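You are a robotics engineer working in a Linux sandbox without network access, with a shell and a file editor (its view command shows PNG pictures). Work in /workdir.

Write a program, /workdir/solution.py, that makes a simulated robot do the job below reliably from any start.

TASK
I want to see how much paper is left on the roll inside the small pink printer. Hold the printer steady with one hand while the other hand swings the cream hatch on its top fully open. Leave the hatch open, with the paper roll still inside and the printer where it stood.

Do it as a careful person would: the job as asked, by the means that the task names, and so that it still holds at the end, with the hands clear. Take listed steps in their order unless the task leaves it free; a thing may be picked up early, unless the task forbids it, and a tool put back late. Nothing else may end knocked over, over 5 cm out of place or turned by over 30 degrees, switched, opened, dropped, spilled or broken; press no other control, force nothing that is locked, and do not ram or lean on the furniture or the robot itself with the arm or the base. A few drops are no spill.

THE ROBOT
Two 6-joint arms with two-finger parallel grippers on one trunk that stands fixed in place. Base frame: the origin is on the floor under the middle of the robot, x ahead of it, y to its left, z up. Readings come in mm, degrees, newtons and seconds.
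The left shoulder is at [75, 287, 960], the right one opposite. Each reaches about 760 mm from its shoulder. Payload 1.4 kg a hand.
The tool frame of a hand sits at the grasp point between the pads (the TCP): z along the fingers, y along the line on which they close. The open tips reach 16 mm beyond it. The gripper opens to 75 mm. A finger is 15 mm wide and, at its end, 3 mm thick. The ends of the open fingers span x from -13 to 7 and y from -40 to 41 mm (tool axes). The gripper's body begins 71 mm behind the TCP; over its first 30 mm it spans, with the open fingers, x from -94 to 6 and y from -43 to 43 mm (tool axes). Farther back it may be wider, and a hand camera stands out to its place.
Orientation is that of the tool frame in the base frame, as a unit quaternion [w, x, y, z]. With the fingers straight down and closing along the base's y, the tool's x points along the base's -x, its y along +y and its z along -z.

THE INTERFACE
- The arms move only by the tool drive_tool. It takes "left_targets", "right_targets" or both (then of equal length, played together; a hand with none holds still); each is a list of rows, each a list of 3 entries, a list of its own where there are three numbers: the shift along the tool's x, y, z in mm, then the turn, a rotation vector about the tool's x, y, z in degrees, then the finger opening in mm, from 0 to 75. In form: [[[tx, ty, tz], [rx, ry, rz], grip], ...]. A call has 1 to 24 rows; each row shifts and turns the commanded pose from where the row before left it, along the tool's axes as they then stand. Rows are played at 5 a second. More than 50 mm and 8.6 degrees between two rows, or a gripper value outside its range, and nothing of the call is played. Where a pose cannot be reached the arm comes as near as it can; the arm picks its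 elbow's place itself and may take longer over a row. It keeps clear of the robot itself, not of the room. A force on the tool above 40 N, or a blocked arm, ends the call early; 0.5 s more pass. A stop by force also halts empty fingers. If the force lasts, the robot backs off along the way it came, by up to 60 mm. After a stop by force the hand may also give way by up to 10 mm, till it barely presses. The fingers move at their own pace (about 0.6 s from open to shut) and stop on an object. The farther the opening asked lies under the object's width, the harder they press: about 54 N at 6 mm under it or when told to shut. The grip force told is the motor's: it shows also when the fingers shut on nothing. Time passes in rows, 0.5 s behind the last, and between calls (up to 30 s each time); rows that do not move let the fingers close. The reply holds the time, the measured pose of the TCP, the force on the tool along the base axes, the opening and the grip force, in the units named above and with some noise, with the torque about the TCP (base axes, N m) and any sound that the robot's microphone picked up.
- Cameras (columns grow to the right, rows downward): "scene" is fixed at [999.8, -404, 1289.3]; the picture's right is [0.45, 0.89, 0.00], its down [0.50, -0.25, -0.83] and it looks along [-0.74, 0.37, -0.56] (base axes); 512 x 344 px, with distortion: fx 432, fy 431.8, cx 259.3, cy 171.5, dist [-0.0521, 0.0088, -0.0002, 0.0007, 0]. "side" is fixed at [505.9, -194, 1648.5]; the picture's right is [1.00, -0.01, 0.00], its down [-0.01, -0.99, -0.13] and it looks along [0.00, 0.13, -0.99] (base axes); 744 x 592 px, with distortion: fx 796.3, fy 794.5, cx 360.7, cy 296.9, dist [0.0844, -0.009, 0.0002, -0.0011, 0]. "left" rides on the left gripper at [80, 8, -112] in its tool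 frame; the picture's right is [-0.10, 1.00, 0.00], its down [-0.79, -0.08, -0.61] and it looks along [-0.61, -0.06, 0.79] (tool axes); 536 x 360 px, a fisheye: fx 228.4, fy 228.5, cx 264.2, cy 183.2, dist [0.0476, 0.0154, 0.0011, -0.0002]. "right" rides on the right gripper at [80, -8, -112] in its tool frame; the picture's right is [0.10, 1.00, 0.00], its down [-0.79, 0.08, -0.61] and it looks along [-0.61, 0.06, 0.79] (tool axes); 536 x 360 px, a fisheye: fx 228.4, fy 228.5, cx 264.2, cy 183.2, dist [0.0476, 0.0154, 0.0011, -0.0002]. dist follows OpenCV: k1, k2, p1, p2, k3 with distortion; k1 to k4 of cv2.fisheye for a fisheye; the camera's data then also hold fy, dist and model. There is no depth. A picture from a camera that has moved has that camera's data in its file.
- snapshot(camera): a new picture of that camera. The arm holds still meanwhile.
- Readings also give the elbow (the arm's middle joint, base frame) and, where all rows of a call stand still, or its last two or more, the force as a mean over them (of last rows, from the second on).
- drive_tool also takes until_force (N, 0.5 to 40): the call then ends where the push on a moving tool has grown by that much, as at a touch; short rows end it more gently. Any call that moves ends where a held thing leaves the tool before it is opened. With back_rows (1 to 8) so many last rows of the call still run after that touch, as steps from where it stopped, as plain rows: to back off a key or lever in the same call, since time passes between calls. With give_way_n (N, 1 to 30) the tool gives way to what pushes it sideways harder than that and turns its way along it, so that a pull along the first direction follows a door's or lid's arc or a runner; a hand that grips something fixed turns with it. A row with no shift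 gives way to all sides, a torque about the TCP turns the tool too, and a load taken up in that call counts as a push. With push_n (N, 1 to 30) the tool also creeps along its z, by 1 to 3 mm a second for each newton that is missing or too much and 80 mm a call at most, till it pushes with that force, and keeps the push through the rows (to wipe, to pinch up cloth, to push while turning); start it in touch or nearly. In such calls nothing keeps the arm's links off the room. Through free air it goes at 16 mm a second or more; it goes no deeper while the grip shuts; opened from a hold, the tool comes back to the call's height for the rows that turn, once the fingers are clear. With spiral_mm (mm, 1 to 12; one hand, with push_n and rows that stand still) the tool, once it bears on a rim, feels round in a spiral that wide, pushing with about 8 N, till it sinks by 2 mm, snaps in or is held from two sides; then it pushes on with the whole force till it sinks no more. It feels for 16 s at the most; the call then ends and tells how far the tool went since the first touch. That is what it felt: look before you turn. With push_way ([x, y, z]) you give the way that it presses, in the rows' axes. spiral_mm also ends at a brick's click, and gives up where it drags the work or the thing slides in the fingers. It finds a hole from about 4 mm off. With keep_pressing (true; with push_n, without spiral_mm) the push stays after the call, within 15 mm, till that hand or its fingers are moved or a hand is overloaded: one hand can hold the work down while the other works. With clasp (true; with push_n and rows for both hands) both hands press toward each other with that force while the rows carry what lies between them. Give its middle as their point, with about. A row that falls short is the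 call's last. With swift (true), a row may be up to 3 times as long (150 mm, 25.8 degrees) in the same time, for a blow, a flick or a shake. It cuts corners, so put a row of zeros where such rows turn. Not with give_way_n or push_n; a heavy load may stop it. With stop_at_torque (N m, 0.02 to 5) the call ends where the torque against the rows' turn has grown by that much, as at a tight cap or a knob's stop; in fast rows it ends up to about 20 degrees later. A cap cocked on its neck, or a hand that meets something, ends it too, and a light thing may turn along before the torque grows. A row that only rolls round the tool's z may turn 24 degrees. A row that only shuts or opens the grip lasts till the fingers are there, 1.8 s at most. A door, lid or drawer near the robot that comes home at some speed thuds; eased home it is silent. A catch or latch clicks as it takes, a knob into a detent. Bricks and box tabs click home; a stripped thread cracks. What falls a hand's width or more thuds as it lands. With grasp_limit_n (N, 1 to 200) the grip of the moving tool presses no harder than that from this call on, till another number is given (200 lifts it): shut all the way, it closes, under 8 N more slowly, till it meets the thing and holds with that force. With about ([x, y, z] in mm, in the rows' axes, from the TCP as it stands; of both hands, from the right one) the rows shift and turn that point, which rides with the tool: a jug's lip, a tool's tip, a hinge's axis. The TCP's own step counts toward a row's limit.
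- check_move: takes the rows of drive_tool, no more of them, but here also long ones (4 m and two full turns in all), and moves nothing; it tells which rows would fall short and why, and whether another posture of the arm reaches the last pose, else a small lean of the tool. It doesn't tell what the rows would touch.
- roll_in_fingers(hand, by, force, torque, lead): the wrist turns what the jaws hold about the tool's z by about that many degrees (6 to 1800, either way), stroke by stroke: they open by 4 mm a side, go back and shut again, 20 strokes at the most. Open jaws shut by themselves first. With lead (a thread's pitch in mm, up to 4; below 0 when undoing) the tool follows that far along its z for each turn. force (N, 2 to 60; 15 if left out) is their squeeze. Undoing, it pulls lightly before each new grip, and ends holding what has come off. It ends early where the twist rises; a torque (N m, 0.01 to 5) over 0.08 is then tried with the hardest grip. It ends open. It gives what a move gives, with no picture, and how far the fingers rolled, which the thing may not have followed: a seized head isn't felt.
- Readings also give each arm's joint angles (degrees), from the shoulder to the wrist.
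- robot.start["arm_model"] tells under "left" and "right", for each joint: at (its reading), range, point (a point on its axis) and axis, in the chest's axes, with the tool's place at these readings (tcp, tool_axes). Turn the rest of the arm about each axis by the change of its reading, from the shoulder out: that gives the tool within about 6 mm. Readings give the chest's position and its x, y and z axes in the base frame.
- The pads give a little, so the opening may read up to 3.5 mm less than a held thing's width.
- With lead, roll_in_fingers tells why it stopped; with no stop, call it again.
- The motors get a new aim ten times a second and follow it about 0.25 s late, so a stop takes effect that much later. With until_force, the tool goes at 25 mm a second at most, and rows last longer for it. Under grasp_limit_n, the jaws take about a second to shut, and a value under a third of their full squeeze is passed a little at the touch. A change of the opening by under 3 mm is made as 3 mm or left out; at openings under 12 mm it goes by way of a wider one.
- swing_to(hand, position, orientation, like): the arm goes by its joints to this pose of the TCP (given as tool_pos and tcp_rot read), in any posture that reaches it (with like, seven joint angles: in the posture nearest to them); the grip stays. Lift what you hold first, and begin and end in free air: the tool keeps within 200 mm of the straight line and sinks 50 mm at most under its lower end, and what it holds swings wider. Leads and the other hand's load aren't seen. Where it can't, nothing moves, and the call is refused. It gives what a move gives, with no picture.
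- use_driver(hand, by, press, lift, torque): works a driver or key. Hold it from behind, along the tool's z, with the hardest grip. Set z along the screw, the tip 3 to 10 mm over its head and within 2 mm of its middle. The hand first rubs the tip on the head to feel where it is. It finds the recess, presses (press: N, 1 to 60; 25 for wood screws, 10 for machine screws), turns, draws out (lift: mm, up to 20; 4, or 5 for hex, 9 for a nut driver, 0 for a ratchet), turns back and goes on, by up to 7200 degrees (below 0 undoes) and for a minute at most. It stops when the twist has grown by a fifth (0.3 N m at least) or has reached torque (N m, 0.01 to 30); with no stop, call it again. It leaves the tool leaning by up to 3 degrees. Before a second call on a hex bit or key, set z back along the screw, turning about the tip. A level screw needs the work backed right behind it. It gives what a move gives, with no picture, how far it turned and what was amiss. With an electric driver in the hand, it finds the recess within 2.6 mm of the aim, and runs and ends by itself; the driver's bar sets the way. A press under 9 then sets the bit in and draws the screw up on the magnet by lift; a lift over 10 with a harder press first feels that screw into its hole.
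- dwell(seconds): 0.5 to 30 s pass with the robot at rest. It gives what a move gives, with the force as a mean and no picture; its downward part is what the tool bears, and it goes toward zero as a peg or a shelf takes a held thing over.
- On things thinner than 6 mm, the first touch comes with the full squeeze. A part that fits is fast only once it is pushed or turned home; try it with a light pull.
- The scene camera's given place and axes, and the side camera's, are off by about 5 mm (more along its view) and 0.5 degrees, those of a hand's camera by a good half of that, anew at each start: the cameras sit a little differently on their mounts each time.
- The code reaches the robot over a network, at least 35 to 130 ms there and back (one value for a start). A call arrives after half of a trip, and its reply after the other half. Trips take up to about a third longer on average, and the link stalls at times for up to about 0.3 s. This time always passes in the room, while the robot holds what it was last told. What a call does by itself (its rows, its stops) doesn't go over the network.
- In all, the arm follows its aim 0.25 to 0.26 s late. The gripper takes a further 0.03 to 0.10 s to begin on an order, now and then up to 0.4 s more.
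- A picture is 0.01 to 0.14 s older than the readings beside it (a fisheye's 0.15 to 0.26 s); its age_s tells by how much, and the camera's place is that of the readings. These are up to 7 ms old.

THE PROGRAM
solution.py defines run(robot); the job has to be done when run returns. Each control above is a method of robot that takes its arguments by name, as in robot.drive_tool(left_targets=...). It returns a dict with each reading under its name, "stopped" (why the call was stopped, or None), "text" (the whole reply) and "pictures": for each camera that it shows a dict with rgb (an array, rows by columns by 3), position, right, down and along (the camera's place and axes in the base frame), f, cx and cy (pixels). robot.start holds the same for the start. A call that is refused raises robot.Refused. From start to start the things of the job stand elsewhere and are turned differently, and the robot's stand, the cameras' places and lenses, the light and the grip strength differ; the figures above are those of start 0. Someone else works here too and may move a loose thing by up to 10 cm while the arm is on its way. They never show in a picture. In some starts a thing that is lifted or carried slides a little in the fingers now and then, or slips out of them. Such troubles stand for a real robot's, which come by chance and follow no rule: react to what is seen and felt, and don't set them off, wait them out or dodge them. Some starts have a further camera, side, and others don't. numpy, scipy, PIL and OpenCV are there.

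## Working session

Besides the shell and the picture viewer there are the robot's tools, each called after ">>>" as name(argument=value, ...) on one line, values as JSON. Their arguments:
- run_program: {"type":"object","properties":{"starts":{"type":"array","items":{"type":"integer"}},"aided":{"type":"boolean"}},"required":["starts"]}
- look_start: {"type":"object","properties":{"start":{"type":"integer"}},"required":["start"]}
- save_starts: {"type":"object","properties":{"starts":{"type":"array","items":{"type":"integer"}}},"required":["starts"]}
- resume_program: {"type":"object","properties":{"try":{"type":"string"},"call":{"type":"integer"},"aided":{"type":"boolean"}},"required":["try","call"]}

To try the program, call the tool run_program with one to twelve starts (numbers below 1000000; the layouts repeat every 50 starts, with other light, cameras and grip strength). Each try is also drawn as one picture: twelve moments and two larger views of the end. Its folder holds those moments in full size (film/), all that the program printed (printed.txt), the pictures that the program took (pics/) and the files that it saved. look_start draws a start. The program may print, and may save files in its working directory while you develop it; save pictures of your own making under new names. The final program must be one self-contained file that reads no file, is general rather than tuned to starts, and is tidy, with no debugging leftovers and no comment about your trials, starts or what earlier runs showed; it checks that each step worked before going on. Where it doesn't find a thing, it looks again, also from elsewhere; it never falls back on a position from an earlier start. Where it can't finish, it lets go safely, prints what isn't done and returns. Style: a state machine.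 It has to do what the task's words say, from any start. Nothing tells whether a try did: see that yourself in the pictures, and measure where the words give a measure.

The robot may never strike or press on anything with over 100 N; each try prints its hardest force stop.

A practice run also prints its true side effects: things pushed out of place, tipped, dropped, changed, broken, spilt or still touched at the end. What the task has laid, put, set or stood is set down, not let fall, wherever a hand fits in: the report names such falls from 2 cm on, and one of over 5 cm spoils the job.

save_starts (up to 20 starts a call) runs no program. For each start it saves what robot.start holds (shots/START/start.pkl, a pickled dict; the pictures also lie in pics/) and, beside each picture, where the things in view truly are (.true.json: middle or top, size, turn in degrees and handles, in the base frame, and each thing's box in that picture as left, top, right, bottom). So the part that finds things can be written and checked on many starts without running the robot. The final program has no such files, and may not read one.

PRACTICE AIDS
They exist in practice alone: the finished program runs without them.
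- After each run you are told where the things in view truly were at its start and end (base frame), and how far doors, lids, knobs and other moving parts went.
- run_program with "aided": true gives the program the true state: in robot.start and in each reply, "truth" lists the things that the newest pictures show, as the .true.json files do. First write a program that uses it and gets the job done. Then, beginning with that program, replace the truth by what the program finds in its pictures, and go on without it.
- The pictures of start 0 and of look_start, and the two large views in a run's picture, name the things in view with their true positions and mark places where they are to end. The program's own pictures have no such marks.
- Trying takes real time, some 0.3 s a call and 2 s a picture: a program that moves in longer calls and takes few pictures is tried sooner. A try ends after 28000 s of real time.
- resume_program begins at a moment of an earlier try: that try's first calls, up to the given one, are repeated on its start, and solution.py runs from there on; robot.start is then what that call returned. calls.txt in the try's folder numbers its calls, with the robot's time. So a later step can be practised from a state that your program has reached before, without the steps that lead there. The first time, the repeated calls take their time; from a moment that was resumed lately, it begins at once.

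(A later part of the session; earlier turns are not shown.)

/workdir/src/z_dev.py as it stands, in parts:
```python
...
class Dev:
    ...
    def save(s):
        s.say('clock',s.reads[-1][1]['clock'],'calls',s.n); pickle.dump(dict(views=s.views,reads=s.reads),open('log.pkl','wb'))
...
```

View /workdir/runs/031_start48/film.png

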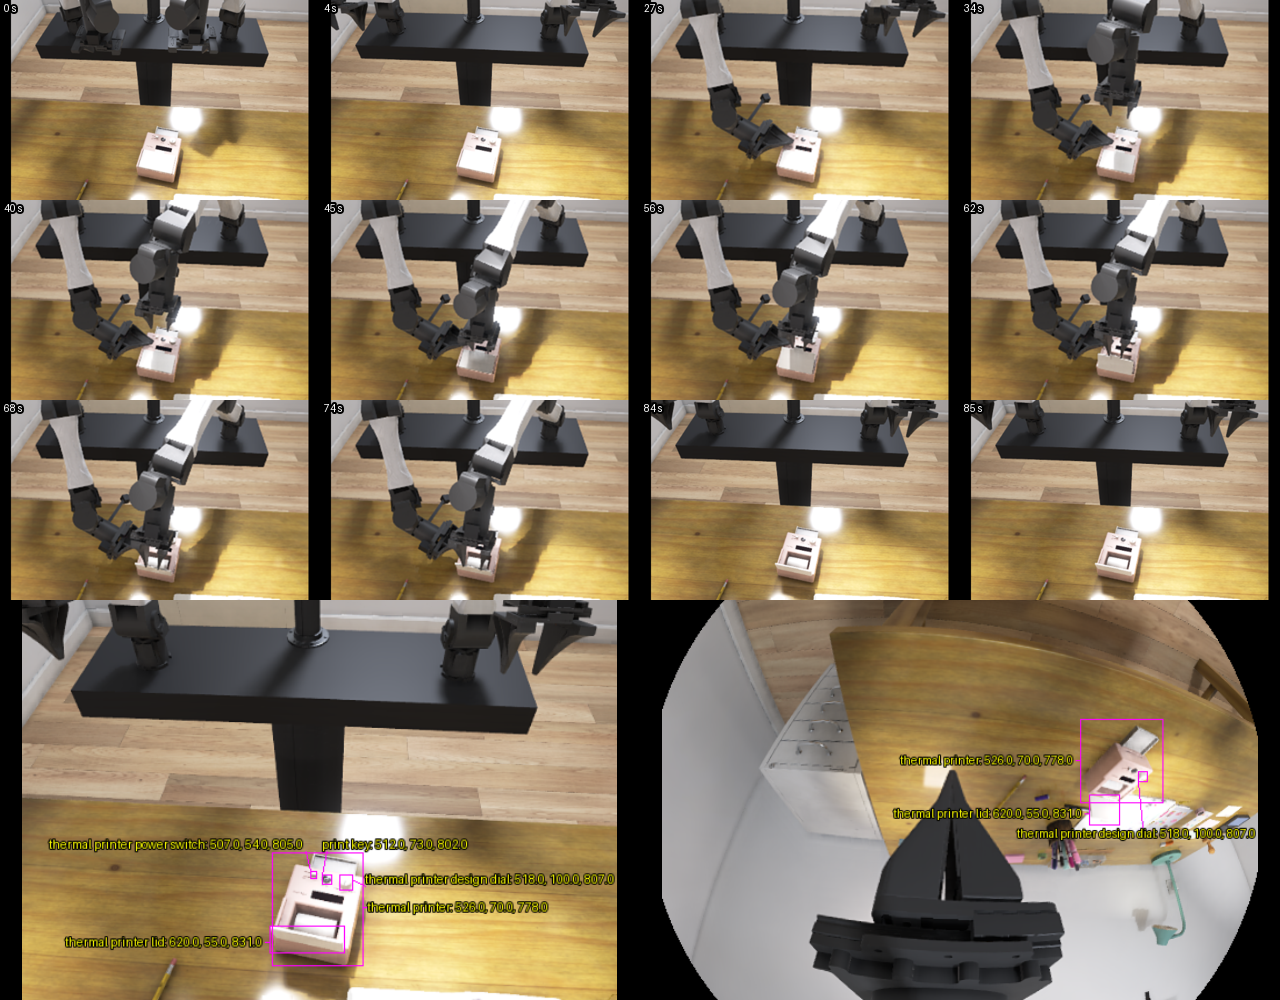

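View /workdir/runs/031_start340/film.png

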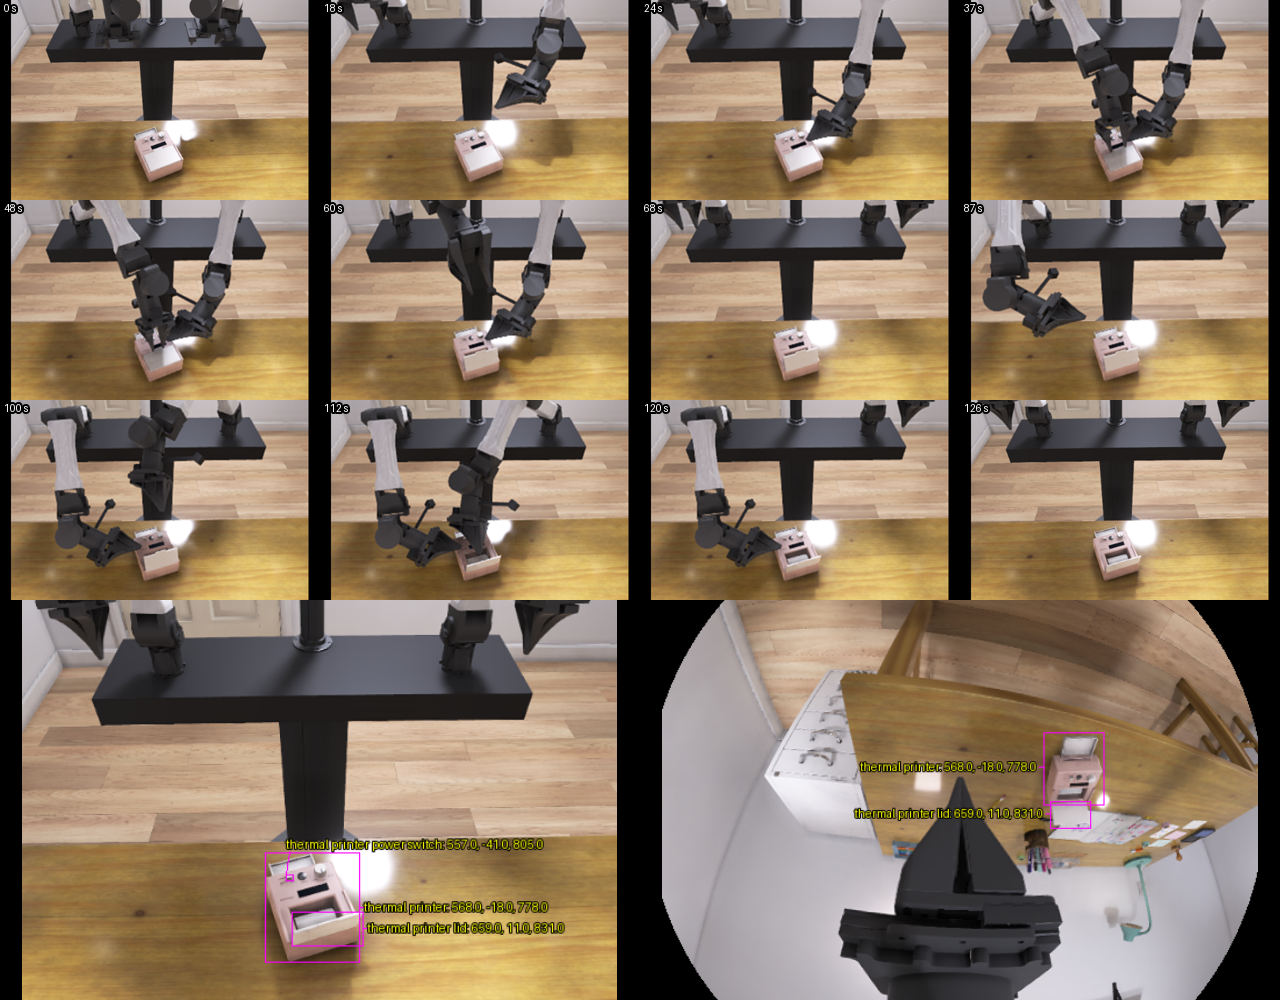

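View /workdir/runs/031_start335/film.png

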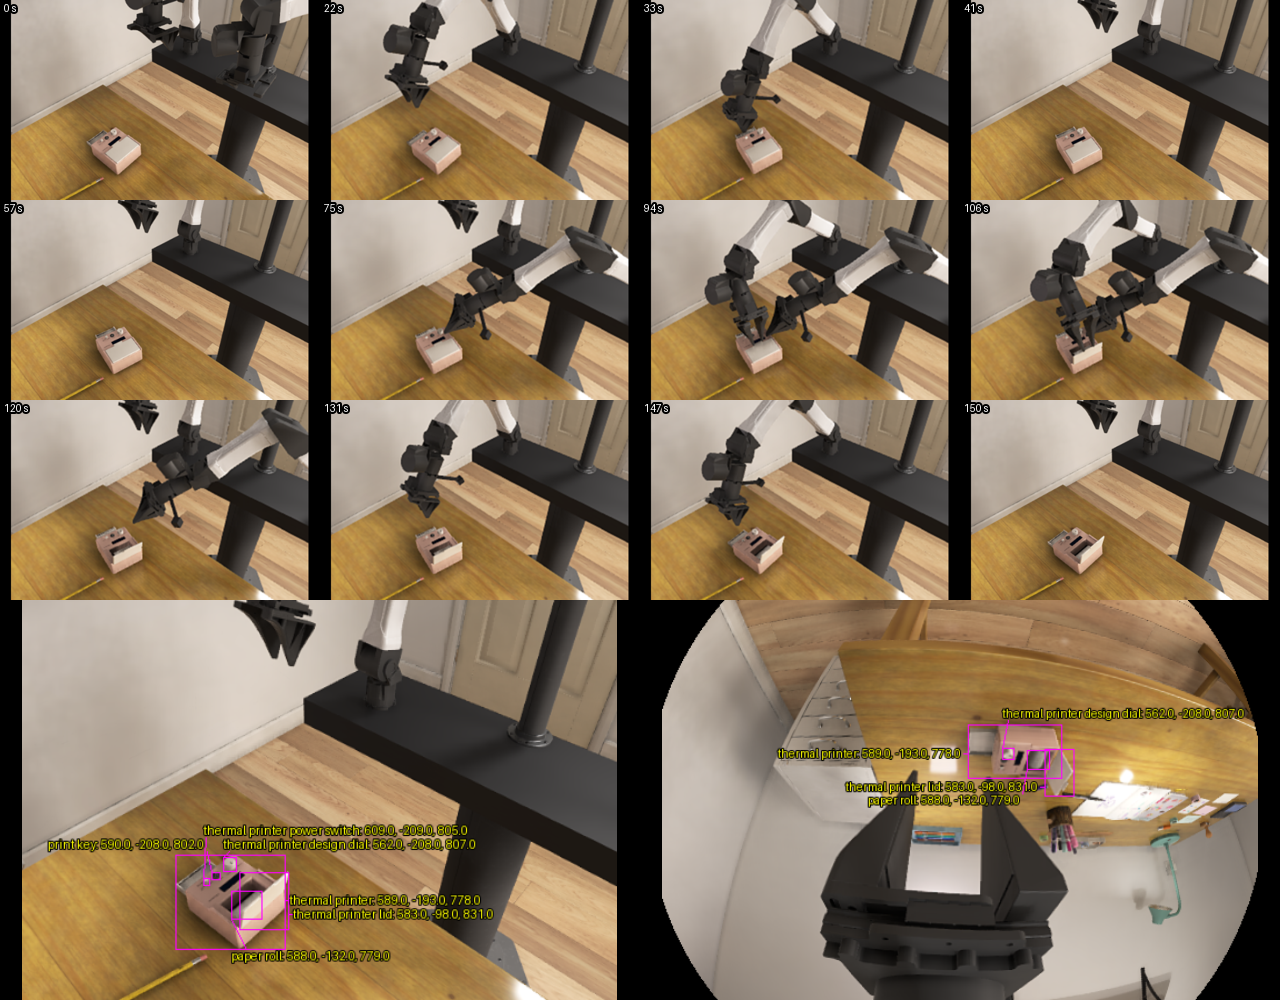

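```bash
cd /workdir; for s in 48 340 335; do echo $s; ls runs/031_start$s/pics | grep png | tail -5; done
```

```text
48
055_right.png
077_scene.png
078_side.png
079_left.png
080_right.png
340
104_left.png
121_scene.png
122_side.png
123_left.png
124_right.png
335
124_right.png
136_scene.png
137_side.png
138_left.png
139_right.png
```

>>> run_program(starts=[300,301,302,303,304,305,306,307,308,309,310,311], aided=false)

```text
start 300: the program ran to its end; ended at 137 s after 113 calls; force stops 0; side effects: none; picture: runs/032_start300/film.png
truly, at the start (base frame, mm): thermal printer middle [576.0, -91.0, 778.0], turned -111.0 degrees; thermal printer lid middle [629.0, -112.0, 805.0], turned to -0.0 degrees (shut 0.0, open 105.0); thermal printer power switch middle [553.0, -103.0, 805.0], slid to 0.0 (shut 0.0, open 10.0); print key middle [562.0, -86.0, 802.0], slid to -0.0 (shut 0.0, open 2.0); thermal printer design dial middle [574.0, -60.0, 807.0], turned to -0.0 degrees (shut -45.0, open 45.0)
truly, at the end (base frame, mm): thermal printer middle [576.0, -91.0, 778.0], turned -111.0 degrees; thermal printer lid middle [665.0, -125.0, 831.0], turned to 105.0 degrees (shut 0.0, open 105.0); thermal printer power switch middle [554.0, -103.0, 805.0], slid to 0.0 (shut 0.0, open 10.0); print key middle [562.0, -86.0, 802.0], slid to -0.0 (shut 0.0, open 2.0); thermal printer design dial middle [574.0, -60.0, 807.0], turned to -0.0 degrees (shut -45.0, open 45.0)
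truly, parts that move: thermal printer lid turns from 0 (shut) to 105 (open) degrees: -0 at the start, -0 to 105 on the way, 105 at the end; thermal printer power switch slides from 0 (shut) to 10 (open) mm: 0 at the start, 0 to 0 on the way, 0 at the end; print key slides from 0 (shut) to 2 (open) mm: -0 at the start, -0 to -0 on the way, -0 at the end; thermal printer design dial turns from -45 (shut) to 45 (open) degrees: -0 at the start, -0 to -0 on the way, -0 at the end; october page turns from 0 (shut) to 178 (open) degrees: -0 at the start, -0 to -0 on the way, -0 at the end; blank page turns from 0 (shut) to 178 (open) degrees: -0 at the start, -0 to -0 on the way, -0 at the end; tracker page turns from 0 (shut) to 124 (open) degrees: -0.3 at the start, -0.3 to -0.3 on the way, -0.3 at the end
Step unlatch failed: a move of the right arm ended early: stopped in row 2 (right hand): the held thing left the tool; the commanded pose is now the measured one.
Done: the hatch is fully open, the roll is inside and the printer is where it stood.

start 301: the program ran to its end; ended at 141 s after 126 calls; force stops 0; side effects: none; picture: runs/032_start301/film.png
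truly, at the start (base frame, mm): thermal printer middle [568.0, -89.0, 778.0], turned -169.0 degrees; thermal printer lid middle [578.0, -145.0, 805.0], turned to -0.0 degrees (shut 0.0, open 105.0); thermal printer power switch middle [546.0, -75.0, 805.0], slid to 0.0 (shut 0.0, open 10.0); print key middle [565.0, -74.0, 802.0], slid to -0.0 (shut 0.0, open 2.0); thermal printer design dial middle [593.0, -71.0, 807.0], turned to -0.0 degrees (shut -45.0, open 45.0)
truly, at the end (base frame, mm): thermal printer middle [569.0, -87.0, 778.0], turned -168.0 degrees; thermal printer lid middle [588.0, -180.0, 831.0], turned to 105.0 degrees (shut 0.0, open 105.0); thermal printer power switch middle [547.0, -75.0, 805.0], slid to 0.0 (shut 0.0, open 10.0); paper roll middle [580.0, -140.0, 779.0], turned -168.0 degrees; print key middle [566.0, -73.0, 802.0], slid to -0.0 (shut 0.0, open 2.0); thermal printer design dial middle [593.0, -69.0, 807.0], turned to 0.0 degrees (shut -45.0, open 45.0)
truly, parts that move: thermal printer lid turns from 0 (shut) to 105 (open) degrees: -0 at the start, -0 to 105 on the way, 105 at the end; thermal printer power switch slides from 0 (shut) to 10 (open) mm: 0 at the start, 0 to 0 on the way, 0 at the end; print key slides from 0 (shut) to 2 (open) mm: -0 at the start, -0 to -0 on the way, -0 at the end; thermal printer design dial turns from -45 (shut) to 45 (open) degrees: -0 at the start, -0 to -0 on the way, 0 at the end; october page turns from 0 (shut) to 178 (open) degrees: -0 at the start, -0 to -0 on the way, -0 at the end
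Done: the hatch is fully open, the roll is inside and the printer is where it stood.

start 302: the program ran to its end; ended at 95 s after 95 calls; force stops 0; side effects: none; picture: runs/032_start302/film.png
truly, at the start (base frame, mm): thermal printer middle [517.0, -67.0, 778.0], turned -135.0 degrees; thermal printer lid middle [557.0, -108.0, 805.0], turned to -0.0 degrees (shut 0.0, open 105.0); thermal printer power switch middle [492.0, -69.0, 805.0], slid to 0.0 (shut 0.0, open 10.0); print key middle [507.0, -57.0, 802.0], slid to -0.0 (shut 0.0, open 2.0); thermal printer design dial middle [528.0, -38.0, 807.0], turned to -0.0 degrees (shut -45.0, open 45.0)
truly, at the end (base frame, mm): thermal printer middle [518.0, -64.0, 778.0], turned -133.0 degrees; thermal printer lid middle [588.0, -129.0, 831.0], turned to 105.0 degrees (shut 0.0, open 105.0); thermal printer power switch middle [493.0, -66.0, 805.0], slid to 0.0 (shut 0.0, open 10.0); print key middle [507.0, -54.0, 802.0], slid to -0.0 (shut 0.0, open 2.0); paper roll middle [558.0, -100.0, 779.0], turned -133.0 degrees; thermal printer design dial middle [528.0, -35.0, 807.0], turned to 0.0 degrees (shut -45.0, open 45.0)
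truly, parts that move: thermal printer lid turns from 0 (shut) to 105 (open) degrees: -0 at the start, -0 to 105 on the way, 105 at the end; thermal printer power switch slides from 0 (shut) to 10 (open) mm: 0 at the start, 0 to 0 on the way, 0 at the end; print key slides from 0 (shut) to 2 (open) mm: -0 at the start, -0 to -0 on the way, -0 at the end; thermal printer design dial turns from -45 (shut) to 45 (open) degrees: -0 at the start, -0 to -0 on the way, 0 at the end
Done: the hatch is fully open, the roll is inside and the printer is where it stood.

start 303: the program ran to its end; ended at 86 s after 78 calls; force stops 0; side effects: none; picture: runs/032_start303/film.png
truly, at the start (base frame, mm): thermal printer middle [609.0, 58.0, 778.0], turned 105.0 degrees; thermal printer lid middle [554.0, 43.0, 805.0], turned to -0.0 degrees (shut 0.0, open 105.0); thermal printer power switch middle [621.0, 81.0, 805.0], slid to 0.0 (shut 0.0, open 10.0); print key middle [624.0, 62.0, 802.0], slid to -0.0 (shut 0.0, open 2.0); thermal printer design dial middle [629.0, 34.0, 807.0], turned to -0.0 degrees (shut -45.0, open 45.0)
truly, at the end (base frame, mm): thermal printer middle [610.0, 58.0, 778.0], turned 105.0 degrees; thermal printer lid middle [518.0, 33.0, 831.0], turned to 105.0 degrees (shut 0.0, open 105.0)
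truly, parts that move: thermal printer lid turns from 0 (shut) to 105 (open) degrees: -0 at the start, -0 to 105 on the way, 105 at the end; thermal printer power switch slides from 0 (shut) to 10 (open) mm: 0 at the start, 0 to 0 on the way, 0 at the end; print key slides from 0 (shut) to 2 (open) mm: -0 at the start, -0 to -0 on the way, -0 at the end; thermal printer design dial turns from -45 (shut) to 45 (open) degrees: -0 at the start, -0 to -0 on the way, 0 at the end; october page turns from 0 (shut) to 178 (open) degrees: -0 at the start, -0 to -0 on the way, -0 at the end; blank page turns from 0 (shut) to 178 (open) degrees: -0 at the start, -0 to -0 on the way, -0 at the end
Done: the hatch is fully open, the roll is inside and the printer is where it stood.

start 304: the program ran to its end; ended at 76 s after 71 calls; force stops 0; side effects: none; picture: runs/032_start304/film.png
truly, at the start (base frame, mm): thermal printer middle [586.0, -92.0, 778.0], turned 9.0 degrees; thermal printer lid middle [578.0, -35.0, 805.0], turned to -0.0 degrees (shut 0.0, open 105.0); thermal printer design dial middle [560.0, -109.0, 807.0], turned to -0.0 degrees (shut -45.0, open 45.0); print key middle [588.0, -107.0, 802.0], slid to -0.0 (shut 0.0, open 2.0); thermal printer power switch middle [607.0, -106.0, 805.0], slid to 0.0 (shut 0.0, open 10.0)
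truly, at the end (base frame, mm): thermal printer middle [587.0, -92.0, 778.0], turned 8.0 degrees; thermal printer lid middle [574.0, 2.0, 831.0], turned to 105.0 degrees (shut 0.0, open 105.0); thermal printer design dial middle [561.0, -109.0, 807.0], turned to 0.0 degrees (shut -45.0, open 45.0); print key middle [589.0, -107.0, 802.0], slid to -0.0 (shut 0.0, open 2.0); thermal printer power switch middle [609.0, -106.0, 805.0], slid to 0.0 (shut 0.0, open 10.0)
truly, parts that move: thermal printer lid turns from 0 (shut) to 105 (open) degrees: -0 at the start, -0 to 105 on the way, 105 at the end; thermal printer design dial turns from -45 (shut) to 45 (open) degrees: -0 at the start, -0 to -0 on the way, 0 at the end; print key slides from 0 (shut) to 2 (open) mm: -0 at the start, -0 to -0 on the way, -0 at the end; thermal printer power switch slides from 0 (shut) to 10 (open) mm: 0 at the start, 0 to 0 on the way, 0 at the end; october page turns from 0 (shut) to 178 (open) degrees: -0 at the start, -0 to -0 on the way, -0 at the end; blank page turns from 0 (shut) to 178 (open) degrees: -0 at the start, -0 to -0 on the way, -0 at the end
Done: the hatch is fully open, the roll is inside and the printer is where it stood.

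start 305: the program ran to its end; ended at 81 s after 74 calls; force stops 0; side effects: none; picture: runs/032_start305/film.png
truly, at the start (base frame, mm): thermal printer middle [599.0, 35.0, 778.0], turned 125.0 degrees; thermal printer lid middle [552.0, 2.0, 805.0], turned to -0.0 degrees (shut 0.0, open 105.0); thermal printer power switch middle [602.0, 60.0, 805.0], slid to 0.0 (shut 0.0, open 10.0); print key middle [611.0, 44.0, 802.0], slid to -0.0 (shut 0.0, open 2.0); thermal printer design dial middle [626.0, 19.0, 807.0], turned to -0.0 degrees (shut -45.0, open 45.0)
truly, at the end (base frame, mm): thermal printer middle [602.0, 37.0, 778.0], turned 126.0 degrees; thermal printer lid middle [526.0, -20.0, 831.0], turned to 105.0 degrees (shut 0.0, open 105.0)
truly, parts that move: thermal printer lid turns from 0 (shut) to 105 (open) degrees: -0 at the start, -0 to 105 on the way, 105 at the end; thermal printer power switch slides from 0 (shut) to 10 (open) mm: 0 at the start, 0 to 0 on the way, 0 at the end; print key slides from 0 (shut) to 2 (open) mm: -0 at the start, -0 to -0 on the way, -0 at the end; thermal printer design dial turns from -45 (shut) to 45 (open) degrees: -0 at the start, -0 to -0 on the way, -0 at the end; october page turns from 0 (shut) to 178 (open) degrees: -0 at the start, -0 to -0 on the way, -0 at the end; tracker page turns from 0 (shut) to 124 (open) degrees: -0.3 at the start, -0.3 to -0.3 on the way, -0.3 at the end; tracker page fold turns from 0 (shut) to 60 (open) degrees: 0 at the start, 0 to 0 on the way, 0 at the end; tracker page fold turns from 0 (shut) to 60 (open) degrees: -0.6 at the start, -0.6 to -0.6 on the way, -0.6 at the end
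Done: the hatch is fully open, the roll is inside and the printer is where it stood.

start 306: the program ran to its end; ended at 89 s after 82 calls; force stops 0; side effects: none; picture: runs/032_start306/film.png
truly, at the start (base frame, mm): thermal printer middle [506.0, -47.0, 778.0], turned 166.0 degrees; thermal printer lid middle [492.0, -102.0, 805.0], turned to -0.0 degrees (shut 0.0, open 105.0); thermal printer power switch middle [492.0, -26.0, 805.0], slid to 0.0 (shut 0.0, open 10.0); print key middle [510.0, -32.0, 802.0], slid to -0.0 (shut 0.0, open 2.0); thermal printer design dial middle [536.0, -41.0, 807.0], turned to -0.0 degrees (shut -45.0, open 45.0)
truly, at the end (base frame, mm): thermal printer middle [506.0, -47.0, 778.0], turned 166.0 degrees; thermal printer lid middle [482.0, -139.0, 831.0], turned to 105.0 degrees (shut 0.0, open 105.0); paper roll middle [493.0, -99.0, 779.0], turned 166.0 degrees; thermal printer power switch middle [492.0, -26.0, 805.0], slid to 0.0 (shut 0.0, open 10.0); print key middle [510.0, -32.0, 802.0], slid to -0.0 (shut 0.0, open 2.0); thermal printer design dial middle [536.0, -41.0, 807.0], turned to 0.0 degrees (shut -45.0, open 45.0)
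truly, parts that move: thermal printer lid turns from 0 (shut) to 105 (open) degrees: -0 at the start, -0 to 105 on the way, 105 at the end; thermal printer power switch slides from 0 (shut) to 10 (open) mm: 0 at the start, 0 to 0 on the way, 0 at the end; print key slides from 0 (shut) to 2 (open) mm: -0 at the start, -0 to -0 on the way, -0 at the end; thermal printer design dial turns from -45 (shut) to 45 (open) degrees: -0 at the start, -0 to -0 on the way, 0 at the end; october page turns from 0 (shut) to 178 (open) degrees: -0 at the start, -0 to -0 on the way, -0 at the end; blank page turns from 0 (shut) to 178 (open) degrees: -0 at the start, -0 to -0 on the way, -0 at the end
Done: the hatch is fully open, the roll is inside and the printer is where it stood.

start 307: the program ran to its end; ended at 85 s after 77 calls; force stops 0; side effects: none; picture: runs/032_start307/film.png
truly, at the start (base frame, mm): thermal printer middle [492.0, -3.0, 778.0], turned 143.0 degrees; thermal printer lid middle [458.0, -48.0, 805.0], turned to -0.0 degrees (shut 0.0, open 105.0); thermal printer power switch middle [487.0, 22.0, 805.0], slid to 0.0 (shut 0.0, open 10.0); print key middle [501.0, 9.0, 802.0], slid to -0.0 (shut 0.0, open 2.0); thermal printer design dial middle [522.0, -9.0, 807.0], turned to -0.0 degrees (shut -45.0, open 45.0); purple pen cap middle [701.0, 38.0, 755.0], turned 32.0 degrees
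truly, at the end (base frame, mm): thermal printer middle [492.0, -3.0, 778.0], turned 143.0 degrees; thermal printer lid middle [435.0, -79.0, 831.0], turned to 105.0 degrees (shut 0.0, open 105.0); paper roll middle [459.0, -46.0, 779.0], turned 143.0 degrees; thermal printer power switch middle [487.0, 22.0, 805.0], slid to 0.0 (shut 0.0, open 10.0); print key middle [501.0, 9.0, 802.0], slid to -0.0 (shut 0.0, open 2.0); thermal printer design dial middle [522.0, -9.0, 807.0], turned to 0.0 degrees (shut -45.0, open 45.0)
truly, parts that move: thermal printer lid turns from 0 (shut) to 105 (open) degrees: -0 at the start, -0 to 105 on the way, 105 at the end; thermal printer power switch slides from 0 (shut) to 10 (open) mm: 0 at the start, 0 to 0 on the way, 0 at the end; print key slides from 0 (shut) to 2 (open) mm: -0 at the start, -0 to -0 on the way, -0 at the end; thermal printer design dial turns from -45 (shut) to 45 (open) degrees: -0 at the start, -0 to -0 on the way, 0 at the end; october page turns from 0 (shut) to 178 (open) degrees: -0 at the start, -0 to -0 on the way, -0 at the end; blank page turns from 0 (shut) to 178 (open) degrees: -0 at the start, -0 to -0 on the way, -0 at the end
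Done: the hatch is fully open, the roll is inside and the printer is where it stood.

start 308: the program ran to its end; ended at 81 s after 68 calls; force stops 0; side effects: none; picture: runs/032_start308/film.png
truly, at the start (base frame, mm): thermal printer middle [461.0, 0.0, 778.0], turned 157.0 degrees; thermal printer lid middle [439.0, -53.0, 805.0], turned to -0.0 degrees (shut 0.0, open 105.0); thermal printer power switch middle [450.0, 23.0, 805.0], slid to 0.0 (shut 0.0, open 10.0); print key middle [467.0, 13.0, 802.0], slid to -0.0 (shut 0.0, open 2.0); thermal printer design dial middle [492.0, 0.0, 807.0], turned to 0.0 degrees (shut -45.0, open 45.0)
truly, at the end (base frame, mm): thermal printer middle [461.0, 0.0, 778.0], turned 157.0 degrees; thermal printer lid middle [423.0, -88.0, 831.0], turned to 105.0 degrees (shut 0.0, open 105.0); paper roll middle [440.0, -50.0, 779.0], turned 157.0 degrees; thermal printer power switch middle [450.0, 23.0, 805.0], slid to 0.0 (shut 0.0, open 10.0); print key middle [467.0, 13.0, 802.0], slid to -0.0 (shut 0.0, open 2.0); thermal printer design dial middle [492.0, 0.0, 807.0], turned to 0.0 degrees (shut -45.0, open 45.0)
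truly, parts that move: thermal printer lid turns from 0 (shut) to 105 (open) degrees: -0 at the start, -0 to 105 on the way, 105 at the end; thermal printer power switch slides from 0 (shut) to 10 (open) mm: 0 at the start, 0 to 0 on the way, 0 at the end; print key slides from 0 (shut) to 2 (open) mm: -0 at the start, -0 to -0 on the way, -0 at the end; thermal printer design dial turns from -45 (shut) to 45 (open) degrees: 0 at the start, 0 to 0 on the way, 0 at the end; october page turns from 0 (shut) to 178 (open) degrees: -0 at the start, -0 to -0 on the way, -0 at the end; blank page turns from 0 (shut) to 178 (open) degrees: -0 at the start, -0 to -0 on the way, -0 at the end; tracker page turns from 0 (shut) to 124 (open) degrees: -0.3 at the start, -0.3 to -0.3 on the way, -0.3 at the end
Done: the hatch is fully open, the roll is inside and the printer is where it stood.

start 309: the program ran to its end; ended at 349 s after 283 calls; force stops 0; side effects: none; picture: runs/032_start309/film.png
truly, at the start (base frame, mm): thermal printer middle [550.0, 109.0, 778.0], turned -21.0 degrees; thermal printer lid middle [571.0, 162.0, 805.0], turned to -0.0 degrees (shut 0.0, open 105.0); thermal printer design dial middle [519.0, 107.0, 807.0], turned to -0.0 degrees (shut -45.0, open 45.0); print key middle [544.0, 95.0, 802.0], slid to -0.0 (shut 0.0, open 2.0); thermal printer power switch middle [561.0, 86.0, 805.0], slid to 0.0 (shut 0.0, open 10.0)
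truly, at the end (base frame, mm): thermal printer middle [551.0, 112.0, 778.0], turned -21.0 degrees; thermal printer lid middle [586.0, 201.0, 831.0], turned to 105.0 degrees (shut 0.0, open 105.0); thermal printer design dial middle [520.0, 110.0, 807.0], turned to 0.0 degrees (shut -45.0, open 45.0); print key middle [546.0, 98.0, 802.0], slid to -0.0 (shut 0.0, open 2.0); paper roll middle [575.0, 163.0, 779.0], turned -25.0 degrees; thermal printer power switch middle [563.0, 90.0, 805.0], slid to 0.0 (shut 0.0, open 10.0)
truly, parts that move: thermal printer lid turns from 0 (shut) to 105 (open) degrees: -0 at the start, -0 to 105 on the way, 105 at the end; thermal printer design dial turns from -45 (shut) to 45 (open) degrees: -0 at the start, -0 to -0 on the way, 0 at the end; print key slides from 0 (shut) to 2 (open) mm: -0 at the start, -0 to -0 on the way, -0 at the end; thermal printer power switch slides from 0 (shut) to 10 (open) mm: 0 at the start, 0 to 0 on the way, 0 at the end; october page turns from 0 (shut) to 178 (open) degrees: -0 at the start, -0 to -0 on the way, -0 at the end; blank page turns from 0 (shut) to 178 (open) degrees: -0 at the start, -0 to -0 on the way, -0 at the end; tracker page turns from 0 (shut) to 124 (open) degrees: -0.3 at the start, -0.3 to -0.3 on the way, -0.3 at the end; tracker page fold turns from 0 (shut) to 60 (open) degrees: 0 at the start, 0 to 0 on the way, 0 at the end
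Step pinch failed: the right camera does not show the printer.
Step pinch failed: the right camera does not show the printer.
Step pinch failed: the right camera does not show the printer.
Step hold failed: the right camera does not show the printer.
Done: the hatch is fully open, the roll is inside and the printer is where it stood.

start 310: the program ran to its end; ended at 134 s after 112 calls; force stops 0; side effects: none; picture: runs/032_start310/film.png
truly, at the start (base frame, mm): thermal printer middle [460.0, 44.0, 778.0], turned -138.0 degrees; thermal printer lid middle [498.0, 2.0, 805.0], turned to -0.0 degrees (shut 0.0, open 105.0); thermal printer power switch middle [435.0, 43.0, 805.0], slid to 0.0 (shut 0.0, open 10.0); print key middle [450.0, 55.0, 802.0], slid to -0.0 (shut 0.0, open 2.0); thermal printer design dial middle [472.0, 72.0, 807.0], turned to 0.0 degrees (shut -45.0, open 45.0)
truly, at the end (base frame, mm): thermal printer middle [463.0, 46.0, 778.0], turned -138.0 degrees; thermal printer lid middle [527.0, -25.0, 831.0], turned to 105.0 degrees (shut 0.0, open 105.0); thermal printer design dial middle [475.0, 74.0, 807.0], turned to 0.0 degrees (shut -45.0, open 45.0); print key middle [453.0, 57.0, 802.0], slid to -0.0 (shut 0.0, open 2.0); thermal printer power switch middle [438.0, 45.0, 805.0], slid to 0.0 (shut 0.0, open 10.0)
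truly, parts that move: thermal printer lid turns from 0 (shut) to 105 (open) degrees: -0 at the start, -0 to 105 on the way, 105 at the end; thermal printer power switch slides from 0 (shut) to 10 (open) mm: 0 at the start, 0 to 0 on the way, 0 at the end; print key slides from 0 (shut) to 2 (open) mm: -0 at the start, -0 to -0 on the way, -0 at the end; thermal printer design dial turns from -45 (shut) to 45 (open) degrees: 0 at the start, 0 to 0 on the way, 0 at the end; october page turns from 0 (shut) to 178 (open) degrees: -0 at the start, -0 to -0 on the way, -0 at the end; blank page turns from 0 (shut) to 178 (open) degrees: -0 at the start, -0 to -0 on the way, -0 at the end; tracker page turns from 0 (shut) to 124 (open) degrees: -0.3 at the start, -0.3 to -0.3 on the way, -0.3 at the end
Step unlatch failed: a move of the left arm ended early: stopped in row 2 (left hand): the held thing left the tool; the commanded pose is now the measured one.
Done: the hatch is fully open, the roll is inside and the printer is where it stood.

start 311: the program ran to its end; ended at 91 s after 65 calls; force stops 0; side effects: none; picture: runs/032_start311/film.png
truly, at the start (base frame, mm): thermal printer middle [500.0, -41.0, 778.0], turned -32.0 degrees; thermal printer lid middle [530.0, 7.0, 805.0], turned to -0.0 degrees (shut 0.0, open 105.0); thermal printer design dial middle [470.0, -37.0, 807.0], turned to -0.0 degrees (shut -45.0, open 45.0); print key middle [492.0, -54.0, 802.0], slid to -0.0 (shut 0.0, open 2.0); thermal printer power switch middle [507.0, -65.0, 805.0], slid to 0.0 (shut 0.0, open 10.0)
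truly, at the end (base frame, mm): thermal printer middle [500.0, -41.0, 778.0], turned -32.0 degrees; thermal printer lid middle [551.0, 39.0, 831.0], turned to 105.0 degrees (shut 0.0, open 105.0); thermal printer power switch middle [507.0, -66.0, 805.0], slid to 0.0 (shut 0.0, open 10.0); thermal printer design dial middle [470.0, -37.0, 807.0], turned to 0.0 degrees (shut -45.0, open 45.0); print key middle [492.0, -54.0, 802.0], slid to -0.0 (shut 0.0, open 2.0)
truly, parts that move: thermal printer lid turns from 0 (shut) to 105 (open) degrees: -0 at the start, -0 to 105 on the way, 105 at the end; thermal printer design dial turns from -45 (shut) to 45 (open) degrees: -0 at the start, -0 to -0 on the way, 0 at the end; print key slides from 0 (shut) to 2 (open) mm: -0 at the start, -0 to -0 on the way, -0 at the end; thermal printer power switch slides from 0 (shut) to 10 (open) mm: 0 at the start, 0 to 0 on the way, 0 at the end; october page turns from 0 (shut) to 178 (open) degrees: -0 at the start, -0 to -0 on the way, -0 at the end; blank page turns from 0 (shut) to 178 (open) degrees: -0 at the start, -0 to -0 on the way, -0 at the end
Done: the hatch is fully open, the roll is inside and the printer is where it stood.
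```

View /workdir/runs/032_start309/film.png

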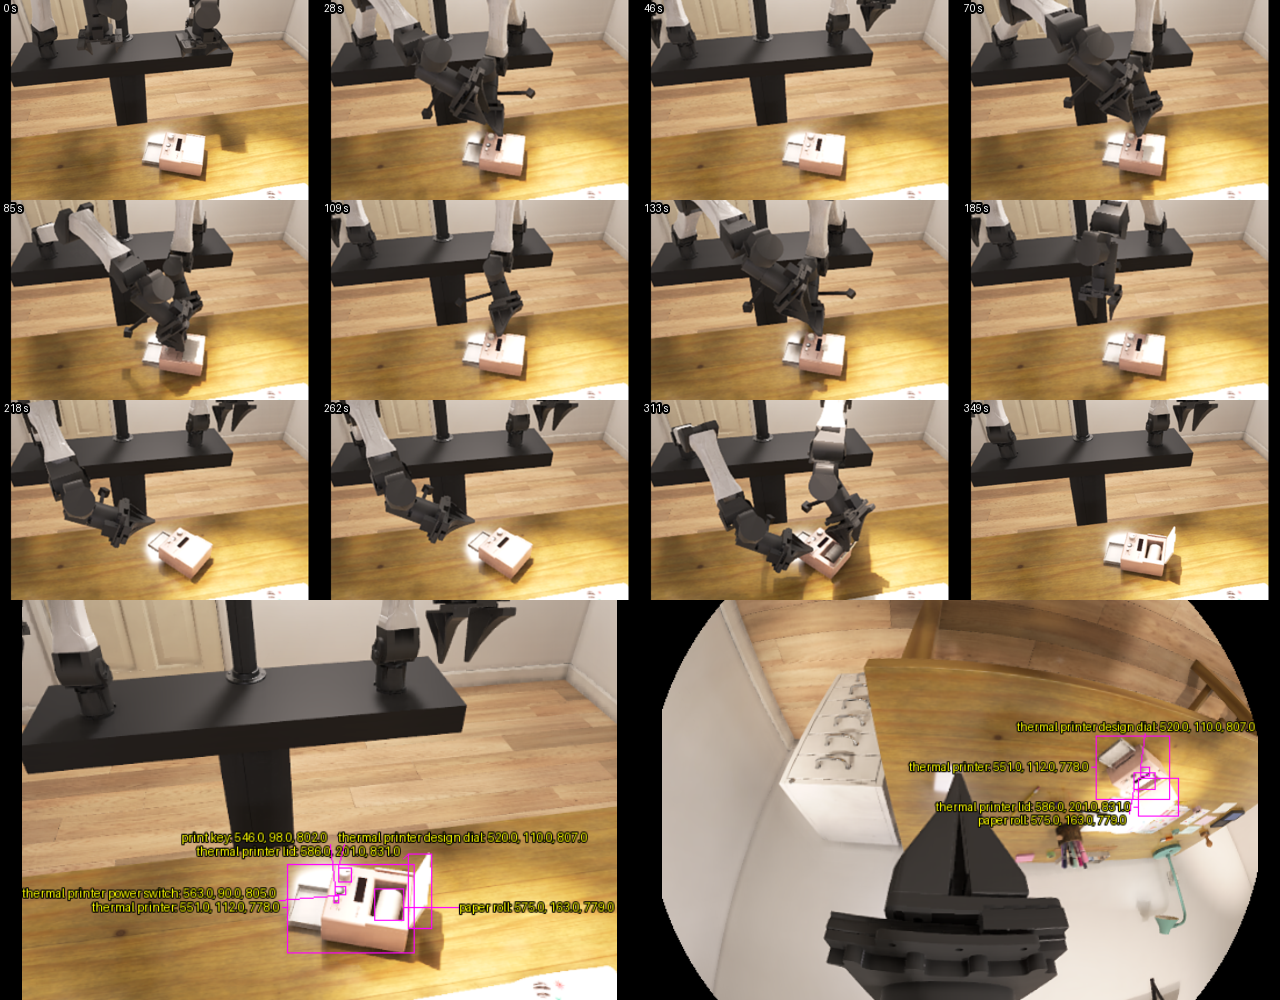

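```bash
cd /workdir; ls runs/032_start309/pics | grep png | tr '\n' ' '; echo; cut -c1-150 runs/032_start309/calls.txt | head -70; echo; ls runs/032_start301/pics | grep png | tr '\n' ' '
```

```text
000_left.png 000_right.png 000_scene.png 000_side.png 003_scene.png 004_side.png 005_left.png 006_right.png 009_left.png 011_left.png 013_left.png 015_left.png 017_left.png 020_left.png 022_right.png 023_left.png 026_left.png 028_right.png 030_right.png 031_right.png 041_scene.png 042_side.png 043_left.png 044_right.png 047_left.png 049_left.png 051_left.png 053_left.png 055_left.png 058_left.png 060_right.png 061_left.png 064_left.png 066_right.png 068_right.png 070_right.png 073_right.png 083_right.png 087_right.png 098_right.png 104_right.png 109_right.png 110_right.png 119_scene.png 120_side.png 121_left.png 122_right.png 125_left.png 127_left.png 129_left.png 131_left.png 133_left.png 135_left.png 138_right.png 139_left.png 141_left.png 143_right.png 145_right.png 148_right.png 149_right.png 157_scene.png 158_side.png 159_left.png 160_right.png 163_left.png 165_left.png 167_left.png 169_left.png 171_left.png 173_left.png 183_scene.png 184_side.png 185_left.png 186_right.png 189_right.png 191_right.png 193_right.png 195_right.png 202_right.png 204_right.png 207_left.png 208_right.png 210_right.png 211_right.png 217_scene.png 218_side.png 219_left.png 220_right.png 223_right.png 225_right.png 227_right.png 229_right.png 231_right.png 236_right.png 238_left.png 239_right.png 242_right.png 244_left.png 246_left.png 248_left.png 250_left.png 252_left.png 264_right.png 282_scene.png 283_side.png 284_left.png 285_right.png 287_left.png 289_left.png 291_left.png 293_left.png 296_left.png 299_left.png 310_scene.png 311_side.png 312_left.png 313_right.png 
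1 1.6 s drive_tool
2 3.9 s drive_tool
3 4.0 s snapshot
4 5.5 s snapshot
5 5.7 s snapshot
6 6.0 s snapshot
7 15.4 s drive_tool
8 15.4 s snapshot
9 16.6 s drive_tool
10 16.7 s snapshot
11 17.8 s drive_tool
12 17.9 s snapshot
13 18.7 s drive_tool
14 18.8 s snapshot
15 19.7 s drive_tool
16 19.8 s snapshot
17 20.6 s drive_tool
18 20.7 s snapshot
19 24.3 s drive_tool
20 24.3 s snapshot
21 24.7 s snapshot
22 27.9 s drive_tool
23 28.0 s snapshot
24 29.3 s drive_tool
25 29.4 s snapshot
26 30.6 s drive_tool
27 30.7 s snapshot
28 31.0 s snapshot
29 32.6 s drive_tool
30 34.8 s drive_tool
31 36.6 s drive_tool
32 39.9 s drive_tool
33 41.7 s drive_tool
34 46.4 s drive_tool
35 46.5 s snapshot
36 46.6 s snapshot
37 46.8 s snapshot
38 46.9 s snapshot
39 55.7 s drive_tool
40 55.8 s snapshot
41 57.1 s drive_tool
42 57.1 s snapshot
43 58.2 s drive_tool
44 58.3 s snapshot
45 59.4 s drive_tool
46 59.4 s snapshot
47 60.5 s drive_tool
48 60.5 s snapshot
49 61.6 s drive_tool
50 61.7 s snapshot
51 65.8 s drive_tool
52 65.8 s snapshot
53 66.2 s snapshot
54 69.6 s drive_tool
55 69.6 s snapshot
56 71.1 s drive_tool
57 71.1 s snapshot
58 72.2 s drive_tool
59 72.3 s snapshot
60 73.3 s drive_tool
61 73.4 s snapshot
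62 74.6 s drive_tool
63 74.7 s snapshot
64 75.7 s drive_tool
65 76.5 s drive_tool
66 77.3 s drive_tool
67 78.2 s drive_tool
68 79.0 s drive_tool
69 79.8 s drive_tool
70 80.5 s drive_tool

000_left.png 000_right.png 000_scene.png 000_side.png 003_scene.png 004_side.png 005_left.png 006_right.png 009_right.png 011_right.png 013_right.png 015_right.png 017_right.png 022_right.png 025_left.png 026_right.png 028_right.png 031_left.png 033_left.png 035_left.png 039_left.png 044_left.png 052_right.png 054_right.png 057_right.png 059_right.png 061_right.png 063_right.png 082_scene.png 083_side.png 084_left.png 085_right.png 088_left.png 090_left.png 092_left.png 094_left.png 098_left.png 102_left.png 107_left.png 112_left.png 115_right.png 116_left.png 118_left.png 120_right.png 123_right.png 125_right.png 143_scene.png 144_side.png 145_left.png 146_right.png 
```

```bash
cd /workdir; python - <<'E'
from PIL import Image
d='runs/032_start309/pics/'
n=['028','031','110','149','208','211']
im=Image.new('RGB',(536*2,360*3))
for i,k in enumerate(n): im.paste(Image.open(d+k+'_right.png'),(536*(i%2),360*(i//2)))
im.save('/tmp/m309.png')
E
ls dev; cat runs/032_start309/pics/031_right.json | head -c 700
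```

```text
ang.pkl
avg.png
avg.py
base.py
cal.pkl
common.py
e1.py
e2.py
e3.py
e4.py
e5.py
ed.py
fcal.py
fcal2.py
feas.py
fing.py
fit0.pkl
fit0.py
fit1.py
kin2.py
lg.sh
lib.py
lib2.py
lib3.py
m_scene.png
m_side.png
mk.sh
mont.py
quiet.py
sm.py
stiff.py
stiff2.py
summ.py
t.png
t.py
t1.py
t2.py
t3.py
t35.py
t35b.py
t37.py
t4.py
tang.py
tcal.py
tcov.py
tcov2.py
tgap.py
tile.py
tplan.py
tplan_old.py
tray.py
tref.py
tsl.py
tvis.py
tways.py
vis0.py
z_scene.png
z_side.png
zoom.py
{"position": [507.2, -14.5, 833.5], "right": [-0.9405, 0.3211, -0.1109], "down": [-0.1602, -0.1317, 0.9783], "along": [0.2996, 0.9378, 0.1754], "f": 228.4, "cx": 264.2, "cy": 183.2, "fy": 228.5, "dist": [0.0476, 0.0154, 0.0011, -0.0002], "model": "fisheye", "age_s": 0.223}
```

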